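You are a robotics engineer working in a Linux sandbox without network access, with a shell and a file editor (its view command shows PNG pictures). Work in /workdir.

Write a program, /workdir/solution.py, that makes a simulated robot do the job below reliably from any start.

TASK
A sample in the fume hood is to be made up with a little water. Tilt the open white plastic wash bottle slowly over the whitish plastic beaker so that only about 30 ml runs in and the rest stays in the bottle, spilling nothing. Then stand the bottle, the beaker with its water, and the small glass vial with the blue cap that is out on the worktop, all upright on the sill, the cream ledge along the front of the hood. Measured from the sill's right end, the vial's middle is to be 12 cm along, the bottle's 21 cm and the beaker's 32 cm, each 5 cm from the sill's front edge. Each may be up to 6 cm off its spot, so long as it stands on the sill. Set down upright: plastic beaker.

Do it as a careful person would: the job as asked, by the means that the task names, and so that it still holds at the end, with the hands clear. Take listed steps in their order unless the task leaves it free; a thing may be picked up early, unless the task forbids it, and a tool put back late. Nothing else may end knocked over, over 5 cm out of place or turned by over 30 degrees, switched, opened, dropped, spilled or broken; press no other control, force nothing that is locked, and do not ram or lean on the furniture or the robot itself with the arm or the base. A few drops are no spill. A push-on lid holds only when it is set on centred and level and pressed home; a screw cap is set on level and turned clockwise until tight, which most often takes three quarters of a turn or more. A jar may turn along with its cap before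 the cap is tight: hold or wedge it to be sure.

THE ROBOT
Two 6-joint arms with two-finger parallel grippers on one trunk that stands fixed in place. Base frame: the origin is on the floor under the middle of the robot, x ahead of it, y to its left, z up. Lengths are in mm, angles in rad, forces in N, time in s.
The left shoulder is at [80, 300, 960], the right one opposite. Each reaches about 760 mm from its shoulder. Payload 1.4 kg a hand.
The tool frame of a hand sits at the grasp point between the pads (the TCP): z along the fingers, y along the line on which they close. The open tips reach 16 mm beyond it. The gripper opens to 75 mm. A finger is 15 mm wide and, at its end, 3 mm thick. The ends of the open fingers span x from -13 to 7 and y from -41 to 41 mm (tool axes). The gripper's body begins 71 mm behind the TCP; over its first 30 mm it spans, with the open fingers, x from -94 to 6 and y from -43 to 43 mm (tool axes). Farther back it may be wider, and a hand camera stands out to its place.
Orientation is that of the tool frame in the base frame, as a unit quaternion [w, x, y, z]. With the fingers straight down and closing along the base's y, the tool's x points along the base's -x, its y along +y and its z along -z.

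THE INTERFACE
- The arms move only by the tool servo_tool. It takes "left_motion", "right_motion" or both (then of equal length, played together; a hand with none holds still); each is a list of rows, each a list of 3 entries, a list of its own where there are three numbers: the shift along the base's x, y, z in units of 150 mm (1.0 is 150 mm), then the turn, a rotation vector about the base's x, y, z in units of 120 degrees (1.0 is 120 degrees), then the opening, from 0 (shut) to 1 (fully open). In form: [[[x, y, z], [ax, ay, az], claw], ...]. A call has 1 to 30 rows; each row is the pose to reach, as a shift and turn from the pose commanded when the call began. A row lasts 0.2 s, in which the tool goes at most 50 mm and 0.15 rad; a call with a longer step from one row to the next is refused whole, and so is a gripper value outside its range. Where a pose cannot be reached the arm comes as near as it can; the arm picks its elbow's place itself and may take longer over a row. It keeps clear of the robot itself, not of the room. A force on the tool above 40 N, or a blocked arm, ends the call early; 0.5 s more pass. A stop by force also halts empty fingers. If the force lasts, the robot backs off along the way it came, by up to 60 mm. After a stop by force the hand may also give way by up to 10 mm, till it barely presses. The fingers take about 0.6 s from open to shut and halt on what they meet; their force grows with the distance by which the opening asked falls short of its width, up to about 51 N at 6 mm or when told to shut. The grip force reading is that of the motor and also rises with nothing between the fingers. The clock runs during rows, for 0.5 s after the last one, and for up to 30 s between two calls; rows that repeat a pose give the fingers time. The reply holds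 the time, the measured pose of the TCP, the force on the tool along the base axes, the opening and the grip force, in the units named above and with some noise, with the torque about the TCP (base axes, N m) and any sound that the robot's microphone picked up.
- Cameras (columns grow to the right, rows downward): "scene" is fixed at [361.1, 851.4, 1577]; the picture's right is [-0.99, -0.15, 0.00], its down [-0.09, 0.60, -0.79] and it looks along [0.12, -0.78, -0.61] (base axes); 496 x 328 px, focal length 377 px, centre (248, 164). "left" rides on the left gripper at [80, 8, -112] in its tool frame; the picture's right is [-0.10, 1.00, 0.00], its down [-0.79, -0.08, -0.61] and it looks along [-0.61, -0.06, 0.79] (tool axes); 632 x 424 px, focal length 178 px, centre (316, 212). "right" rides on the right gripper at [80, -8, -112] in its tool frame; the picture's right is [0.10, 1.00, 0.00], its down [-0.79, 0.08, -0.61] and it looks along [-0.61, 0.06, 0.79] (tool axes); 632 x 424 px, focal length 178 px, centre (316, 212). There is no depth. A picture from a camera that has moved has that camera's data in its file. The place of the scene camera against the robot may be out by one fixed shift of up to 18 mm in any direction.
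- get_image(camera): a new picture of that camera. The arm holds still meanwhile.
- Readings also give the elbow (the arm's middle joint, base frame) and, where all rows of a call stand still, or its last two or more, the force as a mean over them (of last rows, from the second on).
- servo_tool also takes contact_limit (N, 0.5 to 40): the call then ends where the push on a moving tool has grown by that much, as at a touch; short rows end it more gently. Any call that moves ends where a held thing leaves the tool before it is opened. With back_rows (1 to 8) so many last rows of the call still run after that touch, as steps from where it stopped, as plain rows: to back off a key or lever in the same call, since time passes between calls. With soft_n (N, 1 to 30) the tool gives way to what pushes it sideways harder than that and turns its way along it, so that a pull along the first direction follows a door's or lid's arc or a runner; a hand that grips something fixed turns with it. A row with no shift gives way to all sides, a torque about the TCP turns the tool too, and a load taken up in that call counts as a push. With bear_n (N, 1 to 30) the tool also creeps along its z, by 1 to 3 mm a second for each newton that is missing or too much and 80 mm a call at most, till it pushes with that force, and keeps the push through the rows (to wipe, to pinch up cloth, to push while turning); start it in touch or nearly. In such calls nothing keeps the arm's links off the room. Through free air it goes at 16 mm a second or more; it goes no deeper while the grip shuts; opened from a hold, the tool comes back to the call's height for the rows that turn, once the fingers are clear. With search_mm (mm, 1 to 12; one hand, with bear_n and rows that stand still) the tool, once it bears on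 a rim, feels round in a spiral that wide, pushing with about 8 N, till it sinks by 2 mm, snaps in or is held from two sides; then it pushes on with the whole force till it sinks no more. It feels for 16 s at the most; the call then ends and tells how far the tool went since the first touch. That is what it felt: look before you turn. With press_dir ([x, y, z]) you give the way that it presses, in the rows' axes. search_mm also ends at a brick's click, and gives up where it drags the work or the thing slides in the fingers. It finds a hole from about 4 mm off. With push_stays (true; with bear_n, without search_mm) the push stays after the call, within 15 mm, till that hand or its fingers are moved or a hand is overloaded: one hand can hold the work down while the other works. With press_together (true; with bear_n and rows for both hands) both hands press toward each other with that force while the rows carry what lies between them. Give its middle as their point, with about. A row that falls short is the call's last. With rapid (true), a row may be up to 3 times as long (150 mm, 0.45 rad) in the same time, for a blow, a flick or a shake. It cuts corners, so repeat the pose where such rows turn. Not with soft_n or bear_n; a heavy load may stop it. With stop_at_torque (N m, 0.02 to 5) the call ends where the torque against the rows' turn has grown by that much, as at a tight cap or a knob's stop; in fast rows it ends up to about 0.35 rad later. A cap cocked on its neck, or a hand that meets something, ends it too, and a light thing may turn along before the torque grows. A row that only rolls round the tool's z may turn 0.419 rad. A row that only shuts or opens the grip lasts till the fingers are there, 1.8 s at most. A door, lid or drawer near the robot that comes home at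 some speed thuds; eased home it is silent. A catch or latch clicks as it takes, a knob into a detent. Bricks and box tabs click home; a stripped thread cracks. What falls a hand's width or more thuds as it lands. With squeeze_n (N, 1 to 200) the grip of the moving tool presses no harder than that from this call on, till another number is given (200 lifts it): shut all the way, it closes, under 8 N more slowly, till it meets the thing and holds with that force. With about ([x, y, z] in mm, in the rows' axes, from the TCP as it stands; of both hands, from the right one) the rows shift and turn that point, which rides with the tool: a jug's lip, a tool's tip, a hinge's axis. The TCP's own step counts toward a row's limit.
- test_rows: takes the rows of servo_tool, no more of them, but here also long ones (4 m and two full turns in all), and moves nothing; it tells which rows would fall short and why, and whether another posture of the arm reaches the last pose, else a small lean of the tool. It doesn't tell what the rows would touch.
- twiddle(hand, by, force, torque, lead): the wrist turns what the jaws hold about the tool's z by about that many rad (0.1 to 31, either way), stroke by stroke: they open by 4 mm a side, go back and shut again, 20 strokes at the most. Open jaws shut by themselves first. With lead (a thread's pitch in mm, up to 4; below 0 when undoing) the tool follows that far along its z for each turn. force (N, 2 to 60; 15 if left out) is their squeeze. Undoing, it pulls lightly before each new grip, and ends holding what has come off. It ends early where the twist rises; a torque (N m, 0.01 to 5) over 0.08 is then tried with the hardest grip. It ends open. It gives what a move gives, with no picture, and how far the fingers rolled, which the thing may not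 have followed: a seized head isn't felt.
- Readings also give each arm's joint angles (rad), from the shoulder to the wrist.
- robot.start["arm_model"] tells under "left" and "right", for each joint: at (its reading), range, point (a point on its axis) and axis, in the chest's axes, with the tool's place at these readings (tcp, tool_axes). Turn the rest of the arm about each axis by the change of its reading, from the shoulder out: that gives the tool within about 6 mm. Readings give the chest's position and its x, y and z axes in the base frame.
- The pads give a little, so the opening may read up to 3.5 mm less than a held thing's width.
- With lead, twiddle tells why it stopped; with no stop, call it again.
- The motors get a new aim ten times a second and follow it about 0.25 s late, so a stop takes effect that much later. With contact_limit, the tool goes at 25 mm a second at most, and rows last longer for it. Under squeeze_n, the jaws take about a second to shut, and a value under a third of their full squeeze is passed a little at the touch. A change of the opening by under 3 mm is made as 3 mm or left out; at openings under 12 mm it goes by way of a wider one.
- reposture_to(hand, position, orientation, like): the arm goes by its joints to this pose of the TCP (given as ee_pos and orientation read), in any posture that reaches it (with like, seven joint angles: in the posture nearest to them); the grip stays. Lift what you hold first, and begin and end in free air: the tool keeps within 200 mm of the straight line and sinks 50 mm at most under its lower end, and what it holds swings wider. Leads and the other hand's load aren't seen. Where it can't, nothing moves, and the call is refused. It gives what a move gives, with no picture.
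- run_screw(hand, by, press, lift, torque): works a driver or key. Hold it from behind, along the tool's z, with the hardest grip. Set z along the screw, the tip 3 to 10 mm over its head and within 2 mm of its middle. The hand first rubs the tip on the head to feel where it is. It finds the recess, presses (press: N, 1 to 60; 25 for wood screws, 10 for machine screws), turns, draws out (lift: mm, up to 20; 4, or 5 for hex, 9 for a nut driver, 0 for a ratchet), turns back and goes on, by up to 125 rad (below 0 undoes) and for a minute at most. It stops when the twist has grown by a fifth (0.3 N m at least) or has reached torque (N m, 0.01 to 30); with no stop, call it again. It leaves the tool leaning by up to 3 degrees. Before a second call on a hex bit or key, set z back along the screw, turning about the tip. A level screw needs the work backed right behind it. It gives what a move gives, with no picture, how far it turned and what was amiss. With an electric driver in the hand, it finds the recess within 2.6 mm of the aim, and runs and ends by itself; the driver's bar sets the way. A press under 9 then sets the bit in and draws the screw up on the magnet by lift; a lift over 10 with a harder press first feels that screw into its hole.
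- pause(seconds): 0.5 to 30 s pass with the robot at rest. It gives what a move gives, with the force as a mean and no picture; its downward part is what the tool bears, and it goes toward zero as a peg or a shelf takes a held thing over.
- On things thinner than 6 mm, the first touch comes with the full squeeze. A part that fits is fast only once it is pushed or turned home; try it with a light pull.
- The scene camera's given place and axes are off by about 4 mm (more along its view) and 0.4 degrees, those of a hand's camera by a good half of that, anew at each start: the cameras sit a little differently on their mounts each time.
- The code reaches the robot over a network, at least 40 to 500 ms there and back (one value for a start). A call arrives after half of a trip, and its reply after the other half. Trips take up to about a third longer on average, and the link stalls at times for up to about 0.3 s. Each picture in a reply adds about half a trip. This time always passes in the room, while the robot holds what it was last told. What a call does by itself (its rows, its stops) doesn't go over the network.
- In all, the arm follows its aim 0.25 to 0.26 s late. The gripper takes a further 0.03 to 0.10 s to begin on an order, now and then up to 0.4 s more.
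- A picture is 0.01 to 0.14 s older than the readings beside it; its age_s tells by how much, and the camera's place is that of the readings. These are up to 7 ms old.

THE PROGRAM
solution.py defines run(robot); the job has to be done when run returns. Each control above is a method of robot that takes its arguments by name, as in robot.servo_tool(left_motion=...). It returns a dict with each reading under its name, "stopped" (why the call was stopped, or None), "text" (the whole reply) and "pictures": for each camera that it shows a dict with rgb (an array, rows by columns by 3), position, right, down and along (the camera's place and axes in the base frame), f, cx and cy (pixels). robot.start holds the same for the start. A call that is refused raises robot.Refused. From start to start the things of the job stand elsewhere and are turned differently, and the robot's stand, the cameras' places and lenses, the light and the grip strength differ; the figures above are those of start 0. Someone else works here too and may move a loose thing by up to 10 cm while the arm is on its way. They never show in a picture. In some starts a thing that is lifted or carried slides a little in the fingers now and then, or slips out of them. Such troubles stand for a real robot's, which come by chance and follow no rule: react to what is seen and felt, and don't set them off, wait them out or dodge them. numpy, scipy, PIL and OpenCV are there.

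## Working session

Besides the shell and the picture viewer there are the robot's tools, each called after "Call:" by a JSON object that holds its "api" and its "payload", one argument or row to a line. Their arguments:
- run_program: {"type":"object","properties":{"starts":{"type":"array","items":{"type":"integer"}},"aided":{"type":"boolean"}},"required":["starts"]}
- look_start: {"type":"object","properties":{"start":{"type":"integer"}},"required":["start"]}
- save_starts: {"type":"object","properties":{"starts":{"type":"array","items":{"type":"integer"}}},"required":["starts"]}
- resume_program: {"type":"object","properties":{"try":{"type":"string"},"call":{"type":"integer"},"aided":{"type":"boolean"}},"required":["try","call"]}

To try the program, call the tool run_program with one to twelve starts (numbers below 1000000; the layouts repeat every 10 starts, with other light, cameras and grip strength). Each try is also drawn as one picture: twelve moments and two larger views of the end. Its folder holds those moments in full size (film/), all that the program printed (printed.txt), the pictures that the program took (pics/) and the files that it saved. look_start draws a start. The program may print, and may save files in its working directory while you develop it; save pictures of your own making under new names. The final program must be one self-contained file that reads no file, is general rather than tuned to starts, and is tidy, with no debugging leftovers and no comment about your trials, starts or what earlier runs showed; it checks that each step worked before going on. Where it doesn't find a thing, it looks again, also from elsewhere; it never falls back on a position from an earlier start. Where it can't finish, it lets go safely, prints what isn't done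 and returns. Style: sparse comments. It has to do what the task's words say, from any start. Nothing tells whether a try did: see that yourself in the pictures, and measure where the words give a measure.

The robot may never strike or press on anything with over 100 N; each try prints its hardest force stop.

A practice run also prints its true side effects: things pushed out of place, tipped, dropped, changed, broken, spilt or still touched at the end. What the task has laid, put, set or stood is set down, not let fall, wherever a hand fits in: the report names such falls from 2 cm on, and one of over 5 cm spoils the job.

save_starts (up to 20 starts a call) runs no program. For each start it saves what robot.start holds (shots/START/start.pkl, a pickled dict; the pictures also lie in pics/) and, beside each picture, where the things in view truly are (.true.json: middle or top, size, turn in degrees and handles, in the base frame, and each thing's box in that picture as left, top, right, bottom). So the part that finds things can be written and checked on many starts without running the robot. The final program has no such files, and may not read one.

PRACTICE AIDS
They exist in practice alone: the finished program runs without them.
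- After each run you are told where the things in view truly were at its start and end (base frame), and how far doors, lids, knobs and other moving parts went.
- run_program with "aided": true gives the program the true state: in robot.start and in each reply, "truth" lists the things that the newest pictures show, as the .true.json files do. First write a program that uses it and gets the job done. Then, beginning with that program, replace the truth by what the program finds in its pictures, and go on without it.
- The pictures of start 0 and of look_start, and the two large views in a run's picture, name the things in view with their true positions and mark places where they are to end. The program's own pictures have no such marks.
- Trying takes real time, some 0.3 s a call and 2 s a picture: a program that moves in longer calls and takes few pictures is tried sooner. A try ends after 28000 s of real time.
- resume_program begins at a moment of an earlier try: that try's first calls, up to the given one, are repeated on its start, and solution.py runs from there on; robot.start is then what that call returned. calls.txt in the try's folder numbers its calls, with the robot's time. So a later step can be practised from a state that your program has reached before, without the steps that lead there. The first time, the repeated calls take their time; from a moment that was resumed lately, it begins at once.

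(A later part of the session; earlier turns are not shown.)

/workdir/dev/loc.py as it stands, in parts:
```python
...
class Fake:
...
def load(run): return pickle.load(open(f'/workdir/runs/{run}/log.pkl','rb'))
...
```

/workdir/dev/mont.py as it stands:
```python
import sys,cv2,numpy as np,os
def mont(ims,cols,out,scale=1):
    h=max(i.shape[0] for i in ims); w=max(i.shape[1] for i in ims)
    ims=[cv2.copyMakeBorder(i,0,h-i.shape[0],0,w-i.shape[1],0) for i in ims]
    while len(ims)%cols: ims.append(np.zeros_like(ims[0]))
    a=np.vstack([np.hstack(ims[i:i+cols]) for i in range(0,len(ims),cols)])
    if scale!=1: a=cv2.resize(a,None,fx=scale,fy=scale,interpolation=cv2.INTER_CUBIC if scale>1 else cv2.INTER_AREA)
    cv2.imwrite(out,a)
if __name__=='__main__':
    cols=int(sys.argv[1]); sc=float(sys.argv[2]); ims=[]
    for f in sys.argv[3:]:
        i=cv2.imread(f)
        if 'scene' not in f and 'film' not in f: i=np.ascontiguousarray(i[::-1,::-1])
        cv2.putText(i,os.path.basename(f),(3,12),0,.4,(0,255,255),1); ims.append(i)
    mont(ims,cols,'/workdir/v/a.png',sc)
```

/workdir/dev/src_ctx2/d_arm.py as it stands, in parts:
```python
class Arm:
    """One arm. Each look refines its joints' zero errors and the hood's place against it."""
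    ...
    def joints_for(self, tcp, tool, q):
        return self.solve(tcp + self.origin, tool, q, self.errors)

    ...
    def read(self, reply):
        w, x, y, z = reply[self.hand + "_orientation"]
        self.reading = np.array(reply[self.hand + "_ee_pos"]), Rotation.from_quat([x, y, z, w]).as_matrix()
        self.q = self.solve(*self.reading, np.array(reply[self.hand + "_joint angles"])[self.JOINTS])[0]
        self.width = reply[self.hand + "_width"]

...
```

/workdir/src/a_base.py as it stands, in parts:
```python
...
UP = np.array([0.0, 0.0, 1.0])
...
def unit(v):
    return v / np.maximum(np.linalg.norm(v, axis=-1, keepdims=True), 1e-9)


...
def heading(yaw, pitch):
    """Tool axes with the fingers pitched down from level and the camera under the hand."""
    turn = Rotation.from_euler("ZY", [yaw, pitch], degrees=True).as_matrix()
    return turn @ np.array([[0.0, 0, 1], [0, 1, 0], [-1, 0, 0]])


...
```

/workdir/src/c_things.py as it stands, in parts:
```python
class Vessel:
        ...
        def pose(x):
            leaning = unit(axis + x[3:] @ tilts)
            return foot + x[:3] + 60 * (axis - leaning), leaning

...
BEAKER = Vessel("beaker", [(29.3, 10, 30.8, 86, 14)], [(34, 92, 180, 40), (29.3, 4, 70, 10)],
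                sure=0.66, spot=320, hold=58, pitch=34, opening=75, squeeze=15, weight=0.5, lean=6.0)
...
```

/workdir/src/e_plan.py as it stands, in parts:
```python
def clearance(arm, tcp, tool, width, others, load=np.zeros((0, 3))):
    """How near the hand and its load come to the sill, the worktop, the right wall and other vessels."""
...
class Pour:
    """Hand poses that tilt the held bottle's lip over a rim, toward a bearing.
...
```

```bash
cd /workdir; cat src/f_job.py; cat dev/hook.py; cat dev/loc.py; cat dev/tr.sh
```

```text
class Job:
    LOOKOUTS = {"right": [(-5, 130, 172, 12, 52), (20, 200, 175, 5, 45), (10, 110, 165, 30, 42)],
                "left": [(-60, 490, 150, -32, 50), (-25, 420, 162, -25, 52), (0, 370, 170, -40, 45)]}
    YAWS = {"right": 14, "left": -28}

    def __init__(self, robot):
        self.left, self.right = Arm(robot, "left"), Arm(robot, "right")
        self.standing, self.held, self.cords = {}, {}, {self.left: [], self.right: []}
        self.full, self.poured, self.lag = None, 0.0, 0.5

    def find_hood(self):
        left, right = self.left, self.right
        left.move(np.array([min(left.pose()[0][0], 270), 310, 1030]), heading(-10, 55), speed=30)
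        right.move(np.array([min(right.pose()[0][0], 250), right.pose()[0][1], 1030]), heading(0, 50), speed=30)
        for y, yaw in ((-200, 15), (-300, 5), (-90, 0)):
            right.errors, right.origin, right.doubt = np.zeros(6), np.zeros(3), Arm.UNKNOWN
            right.move(np.array([260, y, 1070]), heading(yaw, 50), speed=30)
            right.origin = np.array([470.0, y, 900])
            view = right.picture()
            rays, length = view.segments()
            guesses = [room_axes(rays, length, rot(np.radians(turn) * UP), 0.08) for turn in range(-24, 25, 8)]
            right.errors[0] = -rotvec(max(guesses, key=lambda guess: guess[1].sum())[0]) @ right.axes[0]
            view.set_tool(*right.pose())
            end = sill_end(view) if right.align(view, 0.08, 100) >= 3 else None
            if end is not None:
                right.correct(view, np.zeros((1, 3)), np.array([[0.0, 1, 0]]), [-end], [4])
                break
        else:
            raise Failed("the sill wasn't found")
        turn = rot(right.errors[0] * right.axes[0])
        apart = left.points[0] - right.points[0]
        left.errors[0] = right.errors[0] * (left.axes[0] @ right.axes[0])
        left.origin = right.origin + apart - turn @ apart
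        left.doubt = np.diag(np.square([0.025, 0.015, 0.02, 0.035, 0.035, 0.035, 20, 8, 8]))
        left.align(left.picture(), 0.08, 25)

    def travel(self, arm, tcp, tool, speed=20, floor=-50):
        """Go to a pose along the lowest way that is clear."""
        at, facing = arm.pose()
        twist = rotvec(tool @ facing.T)
        load = self.held[arm][0].hull(*self.held[arm][1]) if arm in self.held else np.zeros((0, 3))

        def gap(place, part):
            return clearance(arm, place, rot(part * twist) @ facing, arm.width, self.standing, load)

        need = min(13, gap(at, 0), gap(tcp, 1)) - 1
        for height in [floor, *np.arange(max(floor, min(at[2], tcp[2])) + 20, 215, 15)]:
            first, last = (np.r_[p[:2], max(p[2], height)] for p in (at, tcp))
            if all(gap(first + k * (last - first), k) > need for k in np.linspace(0, 1, 15)):
                break
        if first[2] > at[2] + 2:
            arm.move(first, facing, speed)
        if last[2] > tcp[2] + 2:
            arm.move(last, tool, speed)
        arm.move(tcp, tool, speed)

    def park(self, arm, which=0):
        *place, yaw, pitch = self.LOOKOUTS[arm.hand][which]
        arm.claw = 1.0
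        if np.linalg.norm(arm.pose()[0] - place) > 8:
            self.travel(arm, np.array(place, float), heading(yaw, pitch), 24)

    def survey(self, arm, which):
        self.park(arm, which)
        view, seen = arm.look(), {}
        carried = [vessel for vessel, _ in self.held.values()]
        fits = {vessel: vessel.search_everywhere(view) for vessel in VESSELS if vessel not in carried}
        for vessel, (foot, axis, score) in sorted(fits.items(), key=lambda item: -item[1][2]):
            if score > vessel.sure and all(np.linalg.norm(foot - place) > 30 for place, _ in seen.values()):
                seen[vessel] = foot, axis
        self.standing.update(seen)
        self.cords[arm].append(cords_on_sill(view, self.standing))
        return seen

    def find(self, arm, vessel):
        for which in range(3):
            if vessel in self.survey(arm, which):
                return self.standing[vessel]
        raise Blocked(f"the {vessel.name} wasn't found")

    def others(self, vessel):
        return {other: place for other, place in self.standing.items() if other is not vessel}

    def spot(self, arm, vessel):
        cords, others = np.vstack(self.cords[arm]), self.others(vessel)
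        if vessel is BOTTLE and not self.in_place(BEAKER):
            others[BEAKER] = free_spot(BEAKER, cords, {}), UP
        return free_spot(vessel, cords, others)

    def in_place(self, vessel):
        foot, axis = self.standing.get(vessel, (np.full(3, 1e3), UP))
        return (np.linalg.norm(foot - vessel.spot) < 52 and abs(foot[2]) < 8 and angle(axis, UP) < 4.5
                and abs(foot[0] - 50) < 52 - 0.8 * vessel.radius)

    def in_hand(self, arm, view):
        """Refit the held vessel; gives its foot and axis in the hood frame."""
        vessel, (foot, axis) = self.held[arm]
        guess = view.tcp + view.tool @ foot, view.tool @ axis
        foot, axis, score = vessel.fit(view, *guess, 2, 1.5, (2, 1.5))
        *moved, better = vessel.search_near(view, *guess, 16, 6)
        if better > score + 0.06:
            foot, axis, score = *moved, better
        if score < vessel.sure - 0.1:
            raise Failed(f"the {vessel.name} isn't seen in the hand")
        self.held[arm] = vessel, ((foot - view.tcp) @ view.tool, axis @ view.tool)
        return foot, axis

    def pick(self, arm, vessel):
        foot, axis = self.find(arm, vessel)
        yaw = self.YAWS[arm.hand]
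        options = [(0.15 * abs(turn) + 0.6 * abs(tip), foot + vessel.hold * axis,
                    swing(UP, axis) @ heading(yaw + turn, vessel.pitch + tip))
                   for turn, tip in grid(np.arange(-24, 33, 4), [-6, -3, 0, 4, 8])]
        tcp, tool = best_pose(arm, options, vessel.opening, self.others(vessel))
        upright = swing(axis, UP) @ tool
        arm.claw = vessel.opening / 75
        self.travel(arm, tcp - 100 * tool[:, 2], tool)
        for back, speed in ((65, 10), (45, 6), (45, 3), (45, 3), (2, 4), (None, 0)):
            view = arm.look()
            foot, axis, score = vessel.search_near(view, foot, axis, 14, vessel.lean)
            if score < vessel.sure:
                raise Failed(f"the {vessel.name} isn't where it was")
            self.standing[vessel] = foot, axis
            self.cords[arm].append(cords_on_sill(view, self.standing))
            if back and (speed != 3 or abs((foot + vessel.hold * axis - view.tcp) @ view.tool[:, 1]) > 1.5):
                tool = swing(UP, axis) @ upright
                arm.move(foot + vessel.hold * axis - back * tool[:, 2], tool, speed, learn=back > 2)
        arm.grip(0, squeeze_n=vessel.squeeze)
        tcp, tool = arm.pose()
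        if abs(arm.width - 2 * vessel.radius + 4) > 9:
            raise Failed(f"the fingers missed the {vessel.name}")
        self.held[arm] = vessel, ((foot - tcp) @ tool, axis @ tool)
        del self.standing[vessel]
        arm.move(tcp + 3 * UP, tool, 1, load=vessel.weight, learn=False)
        arm.move(tcp + (22 - foot[2]) * UP, tool, 8)
        if self.in_hand(arm, arm.look())[0][2] < 5:
            raise Failed(f"the {vessel.name} didn't come up")

    def over(self, arm, spot):
        """The tool's axes for standing the held vessel upright at a spot."""
        vessel, (foot, axis) = self.held[arm]
        level = swing(heading(0, vessel.pitch) @ axis, UP) @ heading(0, vessel.pitch)
        tools = [(0.15 * abs(turn), rot(np.radians(self.YAWS[arm.hand] + turn) * UP) @ level)
                 for turn in range(-28, 33, 4)]
        return best_pose(arm, [(cost, spot - tool @ foot, tool) for cost, tool in tools],
                         vessel.opening, self.others(vessel))[1]

    def volume(self, floor=-50):
        """The ml in the held bottle, read at three leans just above the sill."""
        arm, sights = self.right, []
        spot = self.spot(arm, BOTTLE)
        upright = self.over(arm, spot)
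        for lean, height in ((-0.1, 30), (0, 22), (0.1, 18)):
            tool = rot(lean * upright[:, 1]) @ upright
            self.travel(arm, spot + height * UP - tool @ self.held[arm][1][0], tool, 14, -50 if sights else floor)
            arm.wait(1.5)
            view = arm.look()
            foot, axis = self.in_hand(arm, view)
            foot, axis, _ = BOTTLE.fit(view, on_base(view, foot, axis), axis, 1, 1.5, (1.2, 1.2))
            sights.append((view, on_base(view, foot, axis), axis))
        level = water_level(sights)
        if level is None:
            raise Failed("the water in the bottle can't be seen")
        volume = np.pi * BORE ** 2 * (level - BOTTOM) / 1e3
        self.full = self.full or volume
        self.poured = self.full - volume
        return volume

    def tip(self, onset, end):
        """Tilt the bottle over the beaker as far as end and back; gives the tilt reached."""
        arm, start = self.right, onset - 11
        watched = beaker = self.find(self.left, BEAKER)
        for _ in range(2):
            pour = plan_pour(arm, self.held[arm][1], beaker, start, end)
            self.travel(arm, *pour.pose(0), 14, pour.pose(0)[0][2])
            if beaker is watched:
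                *beaker, score = BEAKER.search_near(arm.look(), *beaker, 20, 5)
                if score < BEAKER.sure:
                    raise Failed("the beaker isn't where it was")
        try:
            arm.follow(pour.path(0, start, 2.5))
            foot, axis = self.in_hand(arm, arm.look())
            if np.linalg.norm(foot + BOTTLE.height * axis - pour.aim) > 14:
                raise Failed("the bottle has slid in the fingers")
            pour.grasp = self.held[arm][1]
            arm.follow(pour.path(start, onset - 4, 0.7))
            foot, _, score = BEAKER.search_near(self.left.look(), *watched, 10, 2)
            if score < BEAKER.sure - 0.1 or np.linalg.norm(foot - watched[0]) > 8:
                raise Failed("the beaker has been moved")
            arm.follow(pour.path(onset - 4, end, 0.3))
            arm.wait(3)
            return angle(arm.pose()[1] @ pour.grasp[1], UP)
        finally:
            if self.holds(arm):
                tilt = angle(arm.pose()[1] @ pour.grasp[1], UP)
                arm.follow(pour.path(tilt, min(tilt, start), 1.2) + pour.path(min(tilt, start), 0, 2.5))

    def dose(self):
        """Pour in portions: the first stays short and shows how the flow answers to the tilt."""
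        arm = self.right
        if arm not in self.held:
            self.pick(arm, BOTTLE)
        volume, portion = self.volume(arm.pose()[0][2]), 20
        for _ in range(6):
            if self.poured > DOSE - 2.5:
                return
            goal = volume - min(DOSE - self.poured, portion)
            reached = self.tip(tilt_for(volume) + min(self.lag, 0), tilt_for(goal) + self.lag)
            before, volume = volume, self.volume(arm.pose()[0][2])
            self.lag, portion = reached - tilt_for(volume), DOSE if before - volume > 3 else 20
            print(f"pour full {self.full:.1f} poured {self.poured:.1f} reached {reached:.1f} lag {self.lag:.1f}")

    def place(self, arm):
        vessel, (foot, axis) = self.held[arm]
        spot = self.spot(arm, vessel)
        tool = self.over(arm, spot)
        for height, speed in ((22, 12), (8, 4), (-3, 1.5), (-3, 1.5), (-3, 1.5)):
            tcp = spot + height * UP - tool @ foot
            if height > 10:
                self.travel(arm, tcp, tool, speed)
            else:
                arm.move(tcp, tool, speed, 0.05, learn=height > 0)
            if self.in_hand(arm, arm.look())[0][2] < 2.5 and height < 0:
                break
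            foot, axis = self.held[arm][1]
            tool = swing(tool @ axis, UP) @ tool
        self.standing[vessel] = spot, UP
        self.release(arm)
        foot, axis, score = vessel.search_near(arm.look(), spot, UP, 14, 4)
        self.standing[vessel] = foot, axis
        print("placed", vessel.name, foot, angle(axis, UP), score)
        if score < vessel.sure or not self.in_place(vessel):
            raise Failed(f"the {vessel.name} doesn't stand right")
        self.park(arm)

    def holds(self, arm):
        return arm in self.held and arm.width > 2 * self.held[arm][0].radius - 14

    def release(self, arm):
        """Let the weight go, open the fingers and draw them straight back."""
        vessel, _ = self.held.pop(arm, (BOTTLE, None))
        if arm.load:
            arm.follow([arm.pose()] * 3, load=0, learn=False)
        arm.grip(max(vessel.opening, 75 * arm.claw))
        tcp, tool = arm.pose()
        arm.move(tcp - 40 * tool[:, 2], tool, 4, learn=False)
        arm.move(tcp - 100 * tool[:, 2], tool, 12)

    def stand(self, vessel, arm):
        if arm not in self.held:
            self.pick(arm, vessel)
        self.place(arm)

    def attempt(self, step, *arguments):
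        """Run a step; after trouble, draw back the empty hands and give the trouble."""
        try:
            return step(*arguments)
        except Failed as trouble:
            print("trouble:", trouble)
            for arm in (self.left, self.right):
                arm.wait(1)
                if not self.holds(arm) and (arm in self.held or arm.pose()[0][2] < 100):
                    self.release(arm)
            return trouble

    def do(self):
        self.find_hood()
        for _ in range(6):
            if not self.attempt(self.dose):
                break
        for vessel in VESSELS:
            arms = [self.left, self.right] if vessel is BEAKER else [self.right, self.left]
            for _ in range(5):
                trouble = self.attempt(self.stand, vessel, arms[0])
                if not trouble:
                    break
                if isinstance(trouble, Blocked) and arms[0] not in self.held:
                    self.park(arms[0])
                    arms.reverse()


def run(robot):
    Job(robot).do()


# ---- dev logging (not part of the final program)
import pickle, sys, traceback, time
np.set_printoptions(precision=1, suppress=True, linewidth=200)
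LOG, OUT, STATE = [], open("trace.txt", "w"), {"truth": {}, "clock": 0, "calls": 0}
def say(*a):
    print("[%d %.0fs]" % (STATE["calls"], STATE["clock"]), *a, file=OUT); OUT.flush()
def caller(n=2):
    return ">".join([f.name for f in traceback.extract_stack()[:-n] if f.name in dir(Job) and f.name not in ("do", "attempt", "travel", "stand", "dose", "find")][-2:])
class Spy:
    def __init__(self, robot): self.r, self.start, self.Refused = robot, robot.start, robot.Refused
    def __getattr__(self, name):
        def call(**kw):
            r = getattr(self.r, name)(**kw); STATE["calls"] += 1; STATE["clock"] = r.get("clock", STATE["clock"]); STATE["last"] = r
            if name == "get_image": STATE["truth"] = {t["name"]: t for t in r.get("truth", [])}
            for l in r["text"].split("\n"):
                if name != "get_image" and not l.startswith(("left_", "right_", "chest", "clock", "left joints", "right joints")) and l.replace("click", "").strip(", ") not in ("heard:", ""): say("  >>", l)
            return r
        return call
def wrap(cls, name, after):
    f = getattr(cls, name)
    def g(self, *a, **k):
        r = f(self, *a, **k); after(self, r, *a, **k); return r
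    setattr(cls, name, g)
NAMES = {"wash bottle": "wash bottle", "beaker": "plastic beaker", "vial": "sample vial"}
def on_picture(arm, v):
    v.index = len(LOG)
    LOG.append(dict(tag=caller(), cam=arm.hand, pic=STATE["last"]["pictures"][arm.hand], p=arm.reading[0], R=arm.reading[1], q=arm.q, w=arm.width, t=STATE["clock"], truth=STATE["truth"], pose=arm.pose(), fits=[], call=STATE["calls"]))
def on_align(arm, n, v, *a):
    e = LOG[v.index]; p0, R0 = e["pose"]; e["pose"] = arm.pose(); e["errors"], e["origin"], e["doubt"] = arm.errors, arm.origin, arm.doubt
    say("look", v.index, arm.hand, e["tag"], "n", n, "tcp", v.tcp, "jump", v.tcp - p0, np.degrees(rotvec(v.tool @ R0.T)))
def report(vessel, v, foot, axis, score, how):
    t = LOG[v.index]["truth"].get(NAMES[vessel.name]); LOG[v.index]["fits"].append((vessel.name, foot, axis, score))
    at = axis @ v.tool
    say("   ", how, vessel.name, foot, "tilt %.1f" % angle(axis, UP), "score %.2f" % score, "tool", (foot + vessel.hold * axis - v.tcp) @ v.tool, "pitch %.1f roll %.1f" % (np.degrees(np.arctan2(-at[2], -at[0])), np.degrees(at[1])),
        *(["| mid", (foot + {"wash bottle": 63.5, "beaker": 46, "vial": 40}[vessel.name] * axis).round(), "true", np.array(t["centre"]) - STATE["o"], t["tilt"]] if t else []))
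wrap(Arm, "picture", on_picture); wrap(Arm, "align", on_align)
wrap(Vessel, "search_near", lambda s, r, v, *a, **k: report(s, v, *r, "near") if "in_hand" not in caller() else 0)
wrap(Vessel, "search_everywhere", lambda s, r, v, *a, **k: report(s, v, *r, "all"))
wrap(Job, "in_hand", lambda s, r, arm, v: report(s.held[arm][0], v, *r, s.held[arm][0].score(v, *r), "hand"))
def on_follow(arm, r, poses, **k):
    p, R = arm.pose(); say("move", arm.hand, caller(), len(poses), "to", poses[-1][0], "miss", p - poses[-1][0], np.degrees(rotvec(R @ poses[-1][1].T)), "bias", (arm.bias * 1e3).round().astype(int), "w", arm.width)
wrap(Arm, "follow", on_follow)
wrap(Job, "spot", lambda s, r, arm, v: say("spot", v.name, r))
wrap(Arm, "grip", lambda arm, r, *a, **k: say("grip", arm.hand, arm.width, STATE["last"][arm.hand + "_finger_force"]))
_level, _plan, _run = water_level, plan_pour, run
def water_level(sights):
    r = _level(sights); say("level", r, np.array([_level([s]) or 0 for s in sights])); return r
def plan_pour(*a):
    t = time.time(); r = _plan(*a); say("plan", np.degrees(np.arctan2(r.way[1], r.way[0])), r.twist, r.aim, a[3:], "%.1fs" % (time.time() - t)); return r
def run(robot):
    T = {t["name"]: t for t in robot.start.get("truth", [])}
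    STATE["o"] = np.array(T["hood sill"]["top"]) - [59, 410, 0] if T else 0
    try: _run(Spy(robot))
    except Exception: say(traceback.format_exc()); print(traceback.format_exc()[-600:])
    finally: pickle.dump(LOG, open("log.pkl", "wb"))
import sys,pickle,glob; sys.path.insert(0,'/workdir/dev')
exec(''.join(open(f).read() for f in sorted(glob.glob('/workdir/src/[a-e]_*.py'))))
from mont import mont
np.set_printoptions(precision=1,suppress=True,linewidth=170)
OFF={0:(0,0),1:(0,0),2:(-100,50),3:(-100,0),4:(-50,0),5:(-100,50),6:(-100,0),7:(-50,0),8:(-100,0),9:(-50,0)}
def origin(s): return np.array([505+OFF[s%10][0],-260+OFF[s%10][1],918.])
def truth(s): return dict(bottle=np.array([147,125,-22.]) if s%10==1 else np.array([143,106,-22.]),beaker=np.array([135.3,291.5,-20]),vial=np.array([215,120,-22.]))
def draw(v,uvs,box=None,s=4,flip=True,cols=((0,255,0),(0,0,255),(255,0,255),(0,255,255)),text=''):
    al=np.vstack(uvs)
    if box is None: box=np.r_[np.maximum(al.min(0)-8,0),np.minimum(al.max(0)+8,v.rgb.shape[1::-1])]
    x0,y0,x1,y1=box
    M=np.array([[s,0,-s*x0],[0,s,-s*y0]],float)
    im=cv2.warpAffine(np.ascontiguousarray(v.rgb[...,::-1]),M,(int((x1-x0)*s),int((y1-y0)*s)),flags=cv2.INTER_CUBIC)
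    for j,u in enumerate(uvs):
        for p in u: cv2.circle(im,(int(round((p[0]-x0)*s)),int(round((p[1]-y0)*s))),1,cols[j%len(cols)],-1)
    im=np.ascontiguousarray(im[::-1,::-1]) if flip else im
    cv2.putText(im,text,(3,12),0,.42,(0,255,255),1); return im
class Fake:
    def __init__(s,st): s.start=pickle.load(open(f'/workdir/shots/{st%20}/start.pkl','rb'))
    def get_image(s,camera): return {'pictures':{camera:s.pic}}
def replay(arm,e):
    arm.robot.pic=e['pic']
    if 'state' in e: arm.read(e['state'])
    else: arm.reading=(e['p'],e['R']); arm.q=e['q']; arm.width=e['w']
    return arm.picture()
def load(run): return pickle.load(open(f'/workdir/runs/{run}/log.pkl','rb'))
def view(e):
    v=View(e['pic'],e['p'],e['R'],e['w']); v.set_tool(*e['pose']); return v
VS={'wash bottle':BOTTLE,'beaker':BEAKER,'vial':VIAL}
# usage: tr.sh run from to [pattern-to-drop]
awk -v a=$2 -v b=$3 '{n=substr($1,2)+0; if(n>=a&&n<=b)print}' /workdir/runs/$1/trace.txt | grep -v "${4:-\] look}" | sed 's/do>attempt>//; s/dose>//; s/stand>//; s/>travel//; s/find>survey>//; s/np.float64//g; s/  */ /g; s/\[ /[/g; s/wash bottle/bottle/' | cut -c1-200
```

View /workdir/start0/pics/000_scene.png

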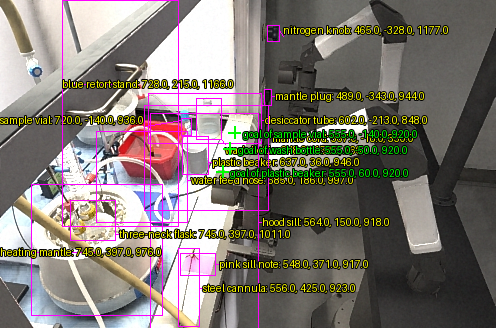

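```bash
cd /workdir; ls runs runs/008_start0 runs/008_start2 dev v | head -120; sh dev/tr.sh 008_start0 0 45 | head -70
```

```text
dev:
arm.py
build.sh
crop.py
exp.py
fit.py
fits.py
geo.py
hook.py
kin.py
lib0.py
lib1.py
lib2.py
loc.py
mont.py
room.py
show.py
src_ctx2
t1.py
t10.py
t11.py
t12.py
t13.py
t14.py
t15.py
t16.py
t17.py
t18.py
t19.py
t2.py
t20.py
t21.py
t22.py
t23.py
t24.py
t25.py
t26.py
t27.py
t28.py
t29.py
t3.py
t30.py
t31.py
t4.py
t5.py
t6.py
t7.py
t8.py
t9.py
tr.sh
zoom.py

runs:
002_start0
003_start0
004_start0
005_start1
005_start10
005_start2
005_start3
005_start4
005_start5
005_start6
005_start7
005_start8
005_start9
006_start0
006_start3
007_start3
008_start0
008_start11
008_start2
008_start4

runs/008_start0:
calls.txt
film
film.png
log.pkl
pics
printed.txt
solution.py
trace.txt

runs/008_start2:
calls.txt
film
film.png
log.pkl
pics
printed.txt
solution.py
trace.txt

v:
D.pkl
a.png
b.png
[1 4s] move left do>find_hood 12 to [270. 310. 1030.] miss [-1.5 -0.2 0. ] [0. -0.1 0. ] bias [0 4 -2 -2 0 0] w 75.0
[2 7s] move right do>find_hood 13 to [250. -298.1 1030. ] miss [-0.6 -0.4 1.5] [0.1 -0.2 0. ] bias [4 2 2 -2 4 2] w 75.0
[3 9s] move right do>find_hood 5 to [260. -200. 1070.] miss [0.7 1.5 -3.4] [-0. 0.5 -0.1] bias [3 -2 -3 2 5 0] w 75.0
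[6 14s] move right pick>park 14 to [-5. 130. 172.] miss [-1. 0.7 2.1] [0. -0.4 0.3] bias [1 3 -6 5 5 1] w 75.0
[7 14s] all bottle [148.2 105.8 -25.1] tilt 0.7 score 0.71 tool [-42.9 -66.9 195.7] pitch 51.4 roll -0.5 | mid [149. 105. 38.] true [143. 106. 42.] 0
[7 14s] all beaker [135.8 291.1 -20.2] tilt 6.7 score 0.86 tool [-57.8 124.1 219.3] pitch 52.7 roll 6.7 | mid [134. 296. 26.] true [132. 296. 28.] 7
[7 14s] all vial [49.3 428. -2.8] tilt 0.1 score 0.15 tool [-17.3 269.6 182.8] pitch 51.9 roll -0.1 | mid [49. 428. 37.] true [215. 120. 18.] 0
[8 20s] move right pick 9 to [62.5 95.9 96.2] miss [0.7 -0.3 0.6] [-0.4 0.2 -0.2] bias [0 0 2 -3 1 3] w 75.0
[9 20s] near bottle [147.9 111.4 -22.2] tilt 1.9 score 0.71 tool [-1. 0.5 99.2] pitch 28.2 roll -0.4 | mid [150. 111. 41.] true [143. 106. 42.] 0
[10 23s] move right pick 5 to [94.7 104.4 83. ] miss [-1.2 -0.5 0.7] [-0. 0.1 0.1] bias [1 3 0 -5 2 3] w 75.0
[11 23s] near bottle [145.5 111.6 -22.4] tilt 3.1 score 0.68 tool [0.6 1.3 66.3] pitch 27.8 roll 0.2 | mid [149. 112. 41.] true [143. 106. 42.] 0
[12 25s] move right pick 5 to [111.5 107.4 73.4] miss [0.3 -0.5 1. ] [0.2 -0.1 0.1] bias [2 4 -1 -4 2 3] w 75.0
[13 25s] near bottle [144.1 111.9 -21.8] tilt 3.7 score 0.72 tool [1.1 0.9 44.8] pitch 28.3 roll 0.3 | mid [148. 112. 42.] true [143. 106. 42.] 0
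[14 25s] near bottle [144. 111.7 -21.6] tilt 3.8 score 0.71 tool [1.1 0.9 44.8] pitch 28.2 roll 0.4 | mid [148. 112. 42.] true [143. 106. 42.] 0
[15 25s] near bottle [144.1 111.3 -21.6] tilt 3.8 score 0.72 tool [1.2 1. 44.7] pitch 28.1 roll 0.4 | mid [148. 112. 42.] true [143. 106. 42.] 0
[16 31s] move right pick 15 to [147.2 111.4 51.3] miss [-0.7 1.2 -0.8] [0.1 -0.1 -0.1] bias [2 4 -1 -4 2 3] w 75.0
[17 31s] near bottle [143.4 110.8 -22. ] tilt 1.1 score 0.75 tool [1.4 -0.6 -1.6] pitch 31.6 roll 0.3 | mid [145. 111. 41.] true [143. 106. 42.] 0
[18 33s] grip right 72.5 30.9
[19 35s] move right pick 5 to [146.9 112.2 53.8] miss [0.3 -0.6 -2. ] [-0.1 0.3 0.1] bias [2 4 -1 -4 2 3] w 72.5
[20 37s] move right pick 8 to [146.9 112.2 94.8] miss [0.3 -1.1 -4.5] [-0.2 0.4 -0.1] bias [2 0 -2 -3 1 3] w 72.5
[21 37s] hand bottle [141.3 110.7 16.1] tilt 1.4 score 0.75 tool [3.3 -0.8 -2.1] pitch 32.1 roll -0.0 | mid [143. 111. 80.] true [144. 104. 80.] 1
[21 37s] spot bottle [50. 195. 0.]
[22 42s] move right volume 14 to [46. 194.9 103.6] miss [0. 1.6 -2.7] [0.1 0.5 0. ] bias [1 -4 2 -7 2 -1] w 72.5
[24 44s] hand bottle [52.4 195.4 27.1] tilt 7.0 score 0.75 tool [3.4 -0.9 -1.8] pitch 34.0 roll -0.2 | mid [45. 193. 90.] true [44. 188. 91.] 6
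[25 46s] move right volume 3 to [50.9 195.9 95.8] miss [-0.7 1. 2.8] [0.3 -0.4 0.3] bias [1 0 -1 -4 4 0] w 72.5
[27 48s] hand bottle [49.3 196.4 24.9] tilt 2.2 score 0.73 tool [3.2 -1.2 -1.8] pitch 33.9 roll -0.1 | mid [47. 196. 88.] true [46. 192. 90.] 1
[28 51s] move right volume 3 to [57.9 198.1 91.2] miss [0.4 0.1 0.9] [0.1 -0.3 0. ] bias [1 2 -4 1 4 0] w 72.5
[30 53s] hand bottle [50.3 195.6 18.8] tilt 3.7 score 0.76 tool [3.6 -1.1 -1.7] pitch 33.8 roll -0.1 | mid [54. 196. 82.] true [55. 193. 83.] 5
[30 53s] level 24.526871248892697 [52.8 61. 72. ]
[31 57s] move left tip>park 11 to [-60. 490. 150.] miss [-0.8 1.3 -1.6] [0.2 0.1 -0. ] bias [1 6 -6 -1 0 2] w 75.0
[32 57s] all beaker [138.1 294.2 -21.1] tilt 9.7 score 0.73 tool [-139.4 -47.5 261.5] pitch 57.6 roll 6.8 | mid [136. 302. 24.] true [132. 296. 28.] 7
[32 57s] all vial [214.1 126.7 -24.3] tilt 0.4 score 0.42 tool [-252.7 -156.2 375.7] pitch 50.4 roll 0.8 | mid [214. 127. 16.] true [215. 120. 18.] 0
[34 66s] spot bottle [50. 195. 0.]
[35 67s] move right volume 3 to [45.8 195.1 104. ] miss [0.6 -0.5 -3.9] [-0.4 0.3 -0.1] bias [1 -3 -4 1 3 2] w 71.8
[37 70s] hand bottle [49.6 193.7 26.1] tilt 6.0 score 0.78 tool [4.7 -0.8 -3. ] pitch 34.5 roll -0.5 | mid [43. 192. 89.] true [43. 187. 90.] 5
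[38 72s] move right volume 3 to [54.1 196.4 96.2] miss [-1. -0.8 2.5] [0.3 -0.4 0.1] bias [2 4 -10 5 5 2] w 71.8
[40 74s] hand bottle [49. 194.3 24.3] tilt 1.2 score 0.76 tool [4.9 -1.3 -3.2] pitch 34.5 roll -0.4 | mid [48. 193. 88.] true [48. 191. 89.] 0
[41 76s] move right volume 3 to [61.4 198.7 91.5] miss [-1.1 0.7 2.5] [0.1 -0.3 -0. ] bias [0 8 -13 7 3 1] w 71.8
[43 78s] hand bottle [48.8 196.5 19.8] tilt 4.8 score 0.78 tool [4.9 -1.1 -3. ] pitch 34.5 roll -0.5 | mid [54. 197. 83.] true [55. 194. 85.] 6
[43 78s] level 24.757743423138088 [56.4 17.5 24.9]
[44 80s] move left tip>park 3 to [-60. 490. 150.] miss [-0.6 -0.2 -2.1] [0.2 0.4 0. ] bias [0 4 -8 -2 -3 2] w 75.0
[45 80s] all beaker [139. 295.6 -21.5] tilt 9.5 score 0.75 tool [-132.9 -51.2 255.6] pitch 57.5 roll 6.3 | mid [137. 303. 24.] true [132. 296. 28.] 7
[45 80s] all vial [216.6 127.1 -23.7] tilt 0.5 score 0.33 tool [-248.1 -158.6 371. ] pitch 50.4 roll 0.5 | mid [217. 127. 16.] true [215. 120. 18.] 0
```

```bash
cd /workdir/dev; cat > t32.py <<'E'
exec(open('loc.py').read())
import time
for s in (0,4):
    L=load('008_start%d'%s); e=[e for e in L if e['cam']=='right' and 'volume' in e['tag']][0]
    arm=Arm(Fake(s),'right'); arm.errors,arm.origin,arm.q,arm.width=e['errors'],e['origin'],e['q'],72
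    print(s,'errors',np.degrees(arm.errors),arm.origin,'low',arm.low,'high',arm.high,np.round(arm.q,2))
    beaker=np.array([135.3,291.5,-20]),unit(np.array([-.06,.11,1]))
    rim=beaker[0]+92*beaker[1]
    for pitch in (20,26,32):
        tool=heading(0,pitch); grasp=(-72*UP@tool,UP@tool)
        print('pitch',pitch)
        for twist in (35,27,20,12):
            row=[]
            for bearing in (90,100,110,120,130,140,150):
                pour=Pour(grasp,rim,bearing,twist,82)
                while min(clearance(arm,*pour.pose(t),72,{BEAKER:beaker}) for t in (82,101))<18: pour.aim=pour.aim+3*UP
                q=arm.q; worst=(9,0,0);mm=0
                for t in np.linspace(0,104,9):
                    tcp,tl=pour.pose(t); q,miss=arm.joints_for(tcp,tl,arm.joints_for(tcp,tl,q)[0])
                    m=np.minimum(q-arm.low,arm.high-q); mm=max(mm,miss)
                    if m.min()-miss/100<worst[0]: worst=(m.min()-miss/100,m.argmin(),t)
                row.append('%5.2f j%d t%3d h%2d'%(*worst,pour.aim[2]-rim[2]))
            print(twist,' | '.join(row))
E
python3 t32.py
```

```text
0 errors [ 0.1  0.3 -0.8  1.2  0.3  2.2] [ 500.8 -263.1  920.8] low [-2.6 -1.5  0.3 -1.5  0.  -2.1] high [3.  2.1 3.1 1.5 3.1 2.1] [0.5 0.3 1.7 0.1 1.8 0.1]
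pitch 20
35 -0.77 j2 t104 h56 | -0.61 j2 t 78 h56 | -0.49 j2 t 78 h56 | -0.45 j2 t 65 h59 | -0.54 j2 t 65 h59 | -0.79 j2 t  0 h59 | -1.05 j2 t  0 h59
27 -0.58 j2 t 91 h62 | -0.35 j2 t 78 h62 |  0.20 j2 t 78 h62 |  0.26 j5 t104 h62 | -0.46 j2 t  0 h62 | -0.79 j2 t  0 h65 | -1.05 j2 t  0 h65
20 -0.38 j2 t 78 h65 |  0.31 j2 t 78 h68 |  0.30 j5 t104 h68 |  0.23 j5 t104 h68 | -0.46 j2 t  0 h68 | -0.79 j2 t  0 h71 | -1.05 j2 t  0 h71
12  0.22 j2 t 78 h71 |  0.29 j5 t104 h71 |  0.24 j5 t104 h71 |  0.20 j5 t104 h74 | -0.46 j2 t  0 h74 | -0.79 j2 t  0 h74 | -1.05 j2 t  0 h74
pitch 26
35 -0.87 j2 t 78 h59 | -0.74 j2 t 78 h62 | -0.62 j2 t 78 h62 | -0.59 j2 t 65 h62 | -0.71 j2 t  0 h62 | -0.96 j2 t  0 h65 | -1.18 j2 t  0 h65
27 -0.72 j2 t 78 h65 | -0.56 j2 t 78 h65 | -0.39 j2 t 65 h68 | -0.41 j2 t  0 h68 | -0.71 j2 t  0 h68 | -0.96 j2 t  0 h68 | -1.18 j2 t  0 h71
20 -0.59 j2 t 78 h71 | -0.36 j2 t 78 h71 |  0.07 j2 t 52 h71 | -0.41 j2 t  0 h71 | -0.71 j2 t  0 h71 | -0.96 j2 t  0 h74 | -1.18 j2 t  0 h74
12 -0.42 j2 t 78 h74 |  0.17 j2 t 52 h77 |  0.22 j5 t104 h77 | -0.41 j2 t  0 h77 | -0.71 j2 t  0 h77 | -0.96 j2 t  0 h77 | -1.18 j2 t  0 h77
pitch 32
35 -0.98 j2 t 78 h65 | -0.85 j2 t 78 h68 | -0.74 j2 t 65 h68 | -0.70 j2 t 65 h68 | -0.90 j2 t  0 h68 | -1.11 j2 t  0 h68 | -1.30 j2 t  0 h71
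27 -0.86 j2 t 78 h71 | -0.71 j2 t 78 h71 | -0.59 j2 t 65 h71 | -0.69 j2 t  0 h71 | -0.90 j2 t  0 h71 | -1.11 j2 t  0 h74 | -1.30 j2 t  0 h74
20 -0.75 j2 t 78 h77 | -0.58 j2 t 65 h77 | -0.51 j2 t 26 h77 | -0.69 j2 t  0 h77 | -0.90 j2 t  0 h77 | -1.11 j2 t  0 h77 | -1.30 j2 t  0 h77
12 -0.63 j2 t 65 h80 | -0.48 j2 t 39 h80 | -0.50 j2 t 13 h80 | -0.69 j2 t  0 h83 | -0.90 j2 t  0 h83 | -1.11 j2 t  0 h83 | -1.30 j2 t  0 h83
4 errors [ 0.7  0.8 -0.6  1.5  1.1 -3. ] [ 451.9 -261.5  919.4] low [-2.6 -1.5  0.3 -1.5  0.  -2.1] high [3.  2.1 3.1 1.5 3.1 2.1] [0.6 0.2 1.8 0.1 1.9 0.2]
pitch 20
35 -0.70 j2 t104 h56 | -0.27 j2 t104 h56 |  0.43 j2 t 78 h56 |  0.42 j5 t104 h59 |  0.29 j5 t104 h59 | -0.19 j2 t  0 h59 | -0.81 j2 t  0 h59
27 -0.35 j2 t104 h62 |  0.55 j2 t 78 h62 |  0.50 j5 t104 h62 |  0.37 j5 t104 h62 |  0.28 j5 t104 h62 | -0.19 j2 t  0 h65 | -0.81 j2 t  0 h65
20  0.40 j4 t104 h65 |  0.54 j5 t104 h68 |  0.42 j5 t104 h68 |  0.34 j5 t104 h68 |  0.27 j5 t104 h68 | -0.19 j2 t  0 h71 | -0.81 j2 t  0 h71
12  0.39 j4 t104 h71 |  0.39 j5 t104 h71 |  0.34 j5 t104 h71 |  0.30 j5 t104 h74 |  0.27 j5 t104 h74 | -0.19 j2 t  0 h74 | -0.81 j2 t  0 h74
pitch 26
35 -0.83 j2 t 91 h59 | -0.56 j2 t 78 h62 | -0.17 j2 t 78 h62 |  0.34 j2 t 65 h62 |  0.21 j2 t  0 h62 | -0.69 j2 t  0 h65 | -1.03 j2 t  0 h65
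27 -0.61 j2 t 91 h65 |  0.10 j2 t 78 h65 |  0.50 j5 t104 h68 |  0.37 j5 t104 h68 |  0.21 j2 t  0 h68 | -0.69 j2 t  0 h68 | -1.03 j2 t  0 h71
20 -0.35 j2 t 78 h71 |  0.46 j4 t104 h71 |  0.41 j5 t104 h71 |  0.33 j5 t104 h71 |  0.21 j2 t  0 h71 | -0.69 j2 t  0 h74 | -1.03 j2 t  0 h74
12  0.29 j4 t104 h74 |  0.37 j5 t104 h77 |  0.32 j5 t104 h77 |  0.29 j5 t104 h77 |  0.21 j2 t  0 h77 | -0.69 j2 t  0 h77 | -1.03 j2 t  0 h77
pitch 32
35 -0.98 j2 t 78 h65 | -0.77 j2 t 78 h68 | -0.52 j2 t 78 h68 | -0.32 j2 t 65 h68 | -0.63 j2 t  0 h68 | -0.96 j2 t  0 h68 | -1.22 j2 t  0 h71
27 -0.81 j2 t 78 h71 | -0.53 j2 t 78 h71 |  0.18 j2 t 65 h71 |  0.17 j2 t  0 h71 | -0.63 j2 t  0 h71 | -0.96 j2 t  0 h74 | -1.22 j2 t  0 h74
20 -0.66 j2 t 78 h77 | -0.23 j2 t 78 h77 |  0.40 j5 t104 h77 |  0.17 j2 t  0 h77 | -0.63 j2 t  0 h77 | -0.96 j2 t  0 h77 | -1.22 j2 t  0 h77
12 -0.46 j2 t 78 h80 |  0.33 j5 t104 h80 |  0.29 j5 t104 h80 |  0.17 j2 t  0 h83 | -0.63 j2 t  0 h83 | -0.96 j2 t  0 h83 | -1.22 j2 t  0 h83
```

```bash
cd /workdir; cat runs/008_start2/printed.txt; grep -n ">>" runs/008_start2/trace.txt | cut -c1-220 | head -40; grep -n "grip\|level\|plan" runs/008_start2/trace.txt | cut -c1-150
```

```text
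trouble: the right arm stopped: stopped in row 8 (right hand): the held thing left the tool; the commanded pose is now the measured one
pour full 76.3 poured 23.9 reached 99.6 lag -0.2
trouble: a pose is out of the right arm's reach
placed wash bottle [ 53.6 198.4   0.9] 4.0551731785751315 0.8271559368988689
placed beaker [ 62.9 291.8  -0.1] 1.1727596683773889 0.8133462611547824
trouble: the vial didn't come up
placed vial [ 59.1 117.6  -0.4] 0.5044282333130523 0.7776523756815958
48:[33 73s]   >> stopped in row 8 (right hand): the held thing left the tool; the commanded pose is now the measured one
214:[158 374s]   >> the right forearm leant on something, up to 6 N
218:[160 377s]   >> the right forearm leant on something, up to 22 N
222:[162 381s]   >> the right forearm leant on something, up to 8 N
226:[164 384s]   >> the right forearm leant on something, up to 9 N
230:[166 387s]   >> the right forearm leant on something, up to 12 N
234:[168 392s]   >> the right forearm leant on something, up to 22 N
238:[170 396s]   >> the right forearm leant on something, up to 12 N
240:[171 398s]   >> the right forearm leant on something, up to 12 N
242:[172 401s]   >> the right forearm leant on something, up to 17 N
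246:[174 404s]   >> the right forearm leant on something, up to 10 N
247:[175 406s]   >> the right forearm leant on something, up to 10 N
249:[176 408s]   >> the right forearm leant on something, up to 12 N
251:[177 414s]   >> the right forearm leant on something, up to 13 N
27:[18 38s] grip right 71.5 28.3
42:[30 61s] level 22.377376815352967 [22.7 22.4 21.9]
47:[32 65s] plan 119.99999999999999 27 [138.2 301.9 146.5] (np.float64(84.43451041844334), np.float64(99.52861516488095)) 1.0s
50:[37 80s] grip right 74.6 0.1
74:[52 112s] grip right 70.8 30.5
89:[64 132s] level 22.38649265851746 [22.7 22.4 21.9]
94:[66 134s] plan 119.99999999999999 35 [137.2 303.4 134.7] (np.float64(84.42838707252862), np.float64(99.52162372680964)) 0.2s
99:[69 144s] plan 119.99999999999999 35 [133.  298.5 138.1] (np.float64(84.42838707252862), np.float64(99.52162372680964)) 0.2s
120:[91 214s] level 16.33413979801919 [16.7 52.4  8.7]
124:[92 214s] plan 119.99999999999999 35 [135.9 304.5 135.3] (np.float64(88.62248287922937), np.float64(100.87268393244611)) 0.2s
129:[95 225s] plan 125.00000000000001 40 [133.1 297.4 135.7] (np.float64(88.62248287922937), np.float64(100.87268393244611)) 0.1s
149:[116 284s] level 13.545807932407726 [44.8 13.5  6.5]
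161:[124 298s] grip right 75.0 0.1
187:[140 332s] grip left 62.2 12.6
203:[151 354s] grip left 75.0 0.1
239:[170 396s] grip right 23.3 16.6
263:[185 428s] grip right 50.3 0.1
```

```bash
cd /workdir; sh dev/tr.sh 008_start2 18 62 | cut -c1-190
```

```text
[18 38s] grip right 71.5 28.3
[19 40s] move right pick 5 to [145.8 106.8 56.5] miss [-0. -0.8 -1.4] [-0.3 0.5 -0. ] bias [1 1 2 -3 -1 1] w 71.5
[20 43s] move right pick 8 to [145.8 106.8 96.5] miss [0.8 -0.4 -5.1] [-0.3 0.7 -0. ] bias [1 -6 5 -6 -1 1] w 71.5
[21 43s] hand bottle [141. 104.5 16.1] tilt 1.7 score 0.70 tool [4. -1.2 -1.2] pitch 30.8 roll 0.0 | mid [143. 105. 80.] true [144. 105. 79.] 1
[21 43s] spot bottle [50. 199. 0.]
[22 48s] move right volume 14 to [45.4 199.1 104.8] miss [-1.7 -0.9 -0.9] [0.2 0.3 0. ] bias [1 -3 0 -7 1 -2] w 71.5
[24 50s] hand bottle [50.3 197.4 27.1] tilt 6.9 score 0.68 tool [5.1 -1.1 -1.1] pitch 32.2 roll -0.0 | mid [43. 196. 90.] true [44. 194. 90.] 6
[25 53s] move right volume 3 to [51.5 200.4 97.8] miss [-0.2 -0.4 2. ] [0.1 -0.2 -0.1] bias [1 -1 1 -8 0 -3] w 71.5
[27 56s] hand bottle [50.6 199.3 23.8] tilt 1.9 score 0.71 tool [5.3 -1.1 -0.9] pitch 32.5 roll 0.0 | mid [49. 199. 87.] true [48. 199. 89.] 1
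[28 59s] move right volume 3 to [58.5 202.2 93.6] miss [-0.4 0.8 1.2] [0.2 -0.2 -0. ] bias [0 1 1 -8 -1 -4] w 71.5
[30 61s] hand bottle [49.4 199.7 20. ] tilt 3.9 score 0.78 tool [5. -1.2 -1. ] pitch 32.4 roll -0.1 | mid [54. 201. 83.] true [54. 201. 85.] 5
[30 61s] level 22.377376815352967 [22.7 22.4 21.9]
[31 65s] move left tip>park 8 to [-60. 490. 150.] miss [0.3 0.3 -1.5] [0.1 0.6 0.1] bias [-1 -2 1 -2 -4 -1] w 75.0
[32 65s] all beaker [139.1 292.7 -21.3] tilt 9.4 score 0.78 tool [-139.1 -54.5 264.5] pitch 57.4 roll 6.3 | mid [137. 300. 24.] true [132. 296. 28.] 7
[32 65s] all vial [218.8 139.4 -20.8] tilt 0.1 score 0.24 tool [-250.8 -149.5 372.9] pitch 50.6 roll -0.0 | mid [219. 139. 19.] true [215. 120. 18.] 0
[32 65s] plan 119.99999999999999 27 [138.2 301.9 146.5] ((84.43451041844334), (99.52861516488095)) 1.0s
[33 73s] >> stopped in row 8 (right hand): the held thing left the tool; the commanded pose is now the measured one
[36 78s] move right release 3 to [60.9 205. 173.5] miss [-2.2 -1.4 -4.6] [-0.8 0.9 0. ] bias [0 1 1 -8 -1 -4] w 0.0
[37 80s] grip right 74.6 0.1
[38 84s] move right release 14 to [27.1 195.3 192. ] miss [-2. -0.2 -12.9] [-1.4 1.5 0.3] bias [0 1 1 -8 -1 -4] w 74.6
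[39 87s] move right release 8 to [-20. 182.8 227. ] miss [-1.4 -0.7 -10.4] [-1.5 1.7 0.1] bias [0 -7 0 -16 1 -4] w 74.6
[40 89s] move right pick>park 5 to [-5. 130. 172.] miss [-0.9 -0.8 -4.4] [-0.5 0.3 0.1] bias [0 -6 -8 -12 0 -2] w 74.6
[41 89s] all bottle [54.3 196.4 -1.5] tilt 1.0 score 0.74 tool [1.2 54.3 122.6] pitch 51.1 roll -0.1 | mid [55. 197. 62.] true [57. 198. 63.] 0
[41 89s] all beaker [135.4 292.3 -21.2] tilt 7.0 score 0.69 tool [-55.4 138.2 209.2] pitch 52.3 roll 6.6 | mid [134. 298. 24.] true [132. 296. 28.] 7
[41 89s] all vial [203. 119.9 -22.6] tilt 0.3 score 0.48 tool [-69.5 -51.4 240.5] pitch 52.4 roll -0.3 | mid [203. 120. 17.] true [215. 120. 18.] 0
[42 96s] move right pick 9 to [-31.8 175.4 114.4] miss [-1.4 -0.5 -2.9] [-0.1 0.7 -0.3] bias [-1 -9 -6 -20 -1 -10] w 74.6
[43 96s] near bottle [55.9 200.2 1.6] tilt 0.8 score 0.75 tool [-7. 3.1 99.6] pitch 26.0 roll -0.5 | mid [57. 200. 65.] true [57. 198. 63.] 0
[44 99s] move right pick 5 to [0.1 185.8 101.8] miss [-0.3 -0.2 -0. ] [-0.4 0.5 -0.1] bias [-1 -11 1 -28 -1 -11] w 74.6
[45 99s] near bottle [57.8 199.4 0.3] tilt 0.3 score 0.80 tool [-1. -1.7 65.9] pitch 26.2 roll -0.3 | mid [58. 199. 64.] true [57. 198. 63.] 0
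[46 102s] move right pick 5 to [18.6 189.2 91.5] miss [-1.2 -1. -1.6] [-0.2 0.4 -0.3] bias [-2 -11 1 -34 -4 -15] w 74.6
[47 102s] near bottle [58.2 199.3 0.7] tilt 0.6 score 0.73 tool [-2.8 0.7 45.8] pitch 25.1 roll -0.1 | mid [59. 199. 64.] true [57. 198. 63.] 0
[48 102s] near bottle [58.1 199.1 0.1] tilt 0.2 score 0.72 tool [-1.9 0.6 45.3] pitch 25.5 roll -0.1 | mid [58. 199. 64.] true [57. 198. 63.] 0
[49 102s] near bottle [58.7 199.3 0.3] tilt 0.3 score 0.73 tool [-2.5 0.7 45.7] pitch 25.4 roll -0.1 | mid [59. 199. 64.] true [57. 198. 63.] 0
[50 109s] move right pick 16 to [57.3 198.7 73.2] miss [0.5 -0.5 1.2] [0.1 -0.1 0. ] bias [-2 -11 1 -34 -4 -15] w 74.6
[51 109s] near bottle [58.6 198.9 -0.4] tilt 0.4 score 0.79 tool [1.7 0.3 2. ] pitch 25.5 roll 0.2 | mid [58. 199. 63.] true [57. 198. 63.] 0
[52 112s] grip right 70.8 30.5
[53 114s] move right pick 5 to [57.5 199.1 77.2] miss [-0.2 -0.9 -1.7] [-0.4 0.2 -0.1] bias [-2 -11 1 -34 -4 -15] w 70.8
[54 116s] move right pick 4 to [57.5 199.1 96.6] miss [0.1 -0.3 -0.7] [-0.2 -0. 0. ] bias [-2 -11 0 -33 -5 -15] w 70.8
[55 116s] hand bottle [58.9 198.2 19.7] tilt 0.1 score 0.75 tool [2.2 -0.9 2.3] pitch 25.4 roll 0.0 | mid [59. 198. 83.] true [57. 197. 84.] 0
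[55 116s] spot bottle [50. 195. 0.]
[56 119s] move right volume 3 to [41.4 193.8 104.5] miss [-0.6 -1.1 -1.3] [-0.3 0.3 0.1] bias [-1 -11 -1 -37 -3 -14] w 70.8
[58 121s] hand bottle [48.9 193.2 28.6] tilt 5.2 score 0.65 tool [2.1 -1.1 2.1] pitch 25.2 roll 0.1 | mid [43. 192. 92.] true [43. 190. 92.] 5
[59 124s] move right volume 3 to [49. 195.9 96.8] miss [0.1 0.7 1.8] [0.2 -0.3 0.1] bias [-2 -9 -1 -35 -2 -13] w 70.8
[61 126s] hand bottle [50.8 196.3 24. ] tilt 0.4 score 0.74 tool [2.2 -1. 2. ] pitch 25.4 roll 0.1 | mid [50. 196. 87.] true [49. 195. 89.] 0
[62 129s] move right volume 3 to [56.2 197.6 92.5] miss [0. 0.2 1.5] [0. -0.6 0.3] bias [-2 -6 -6 -27 -2 -8] w 70.8
```

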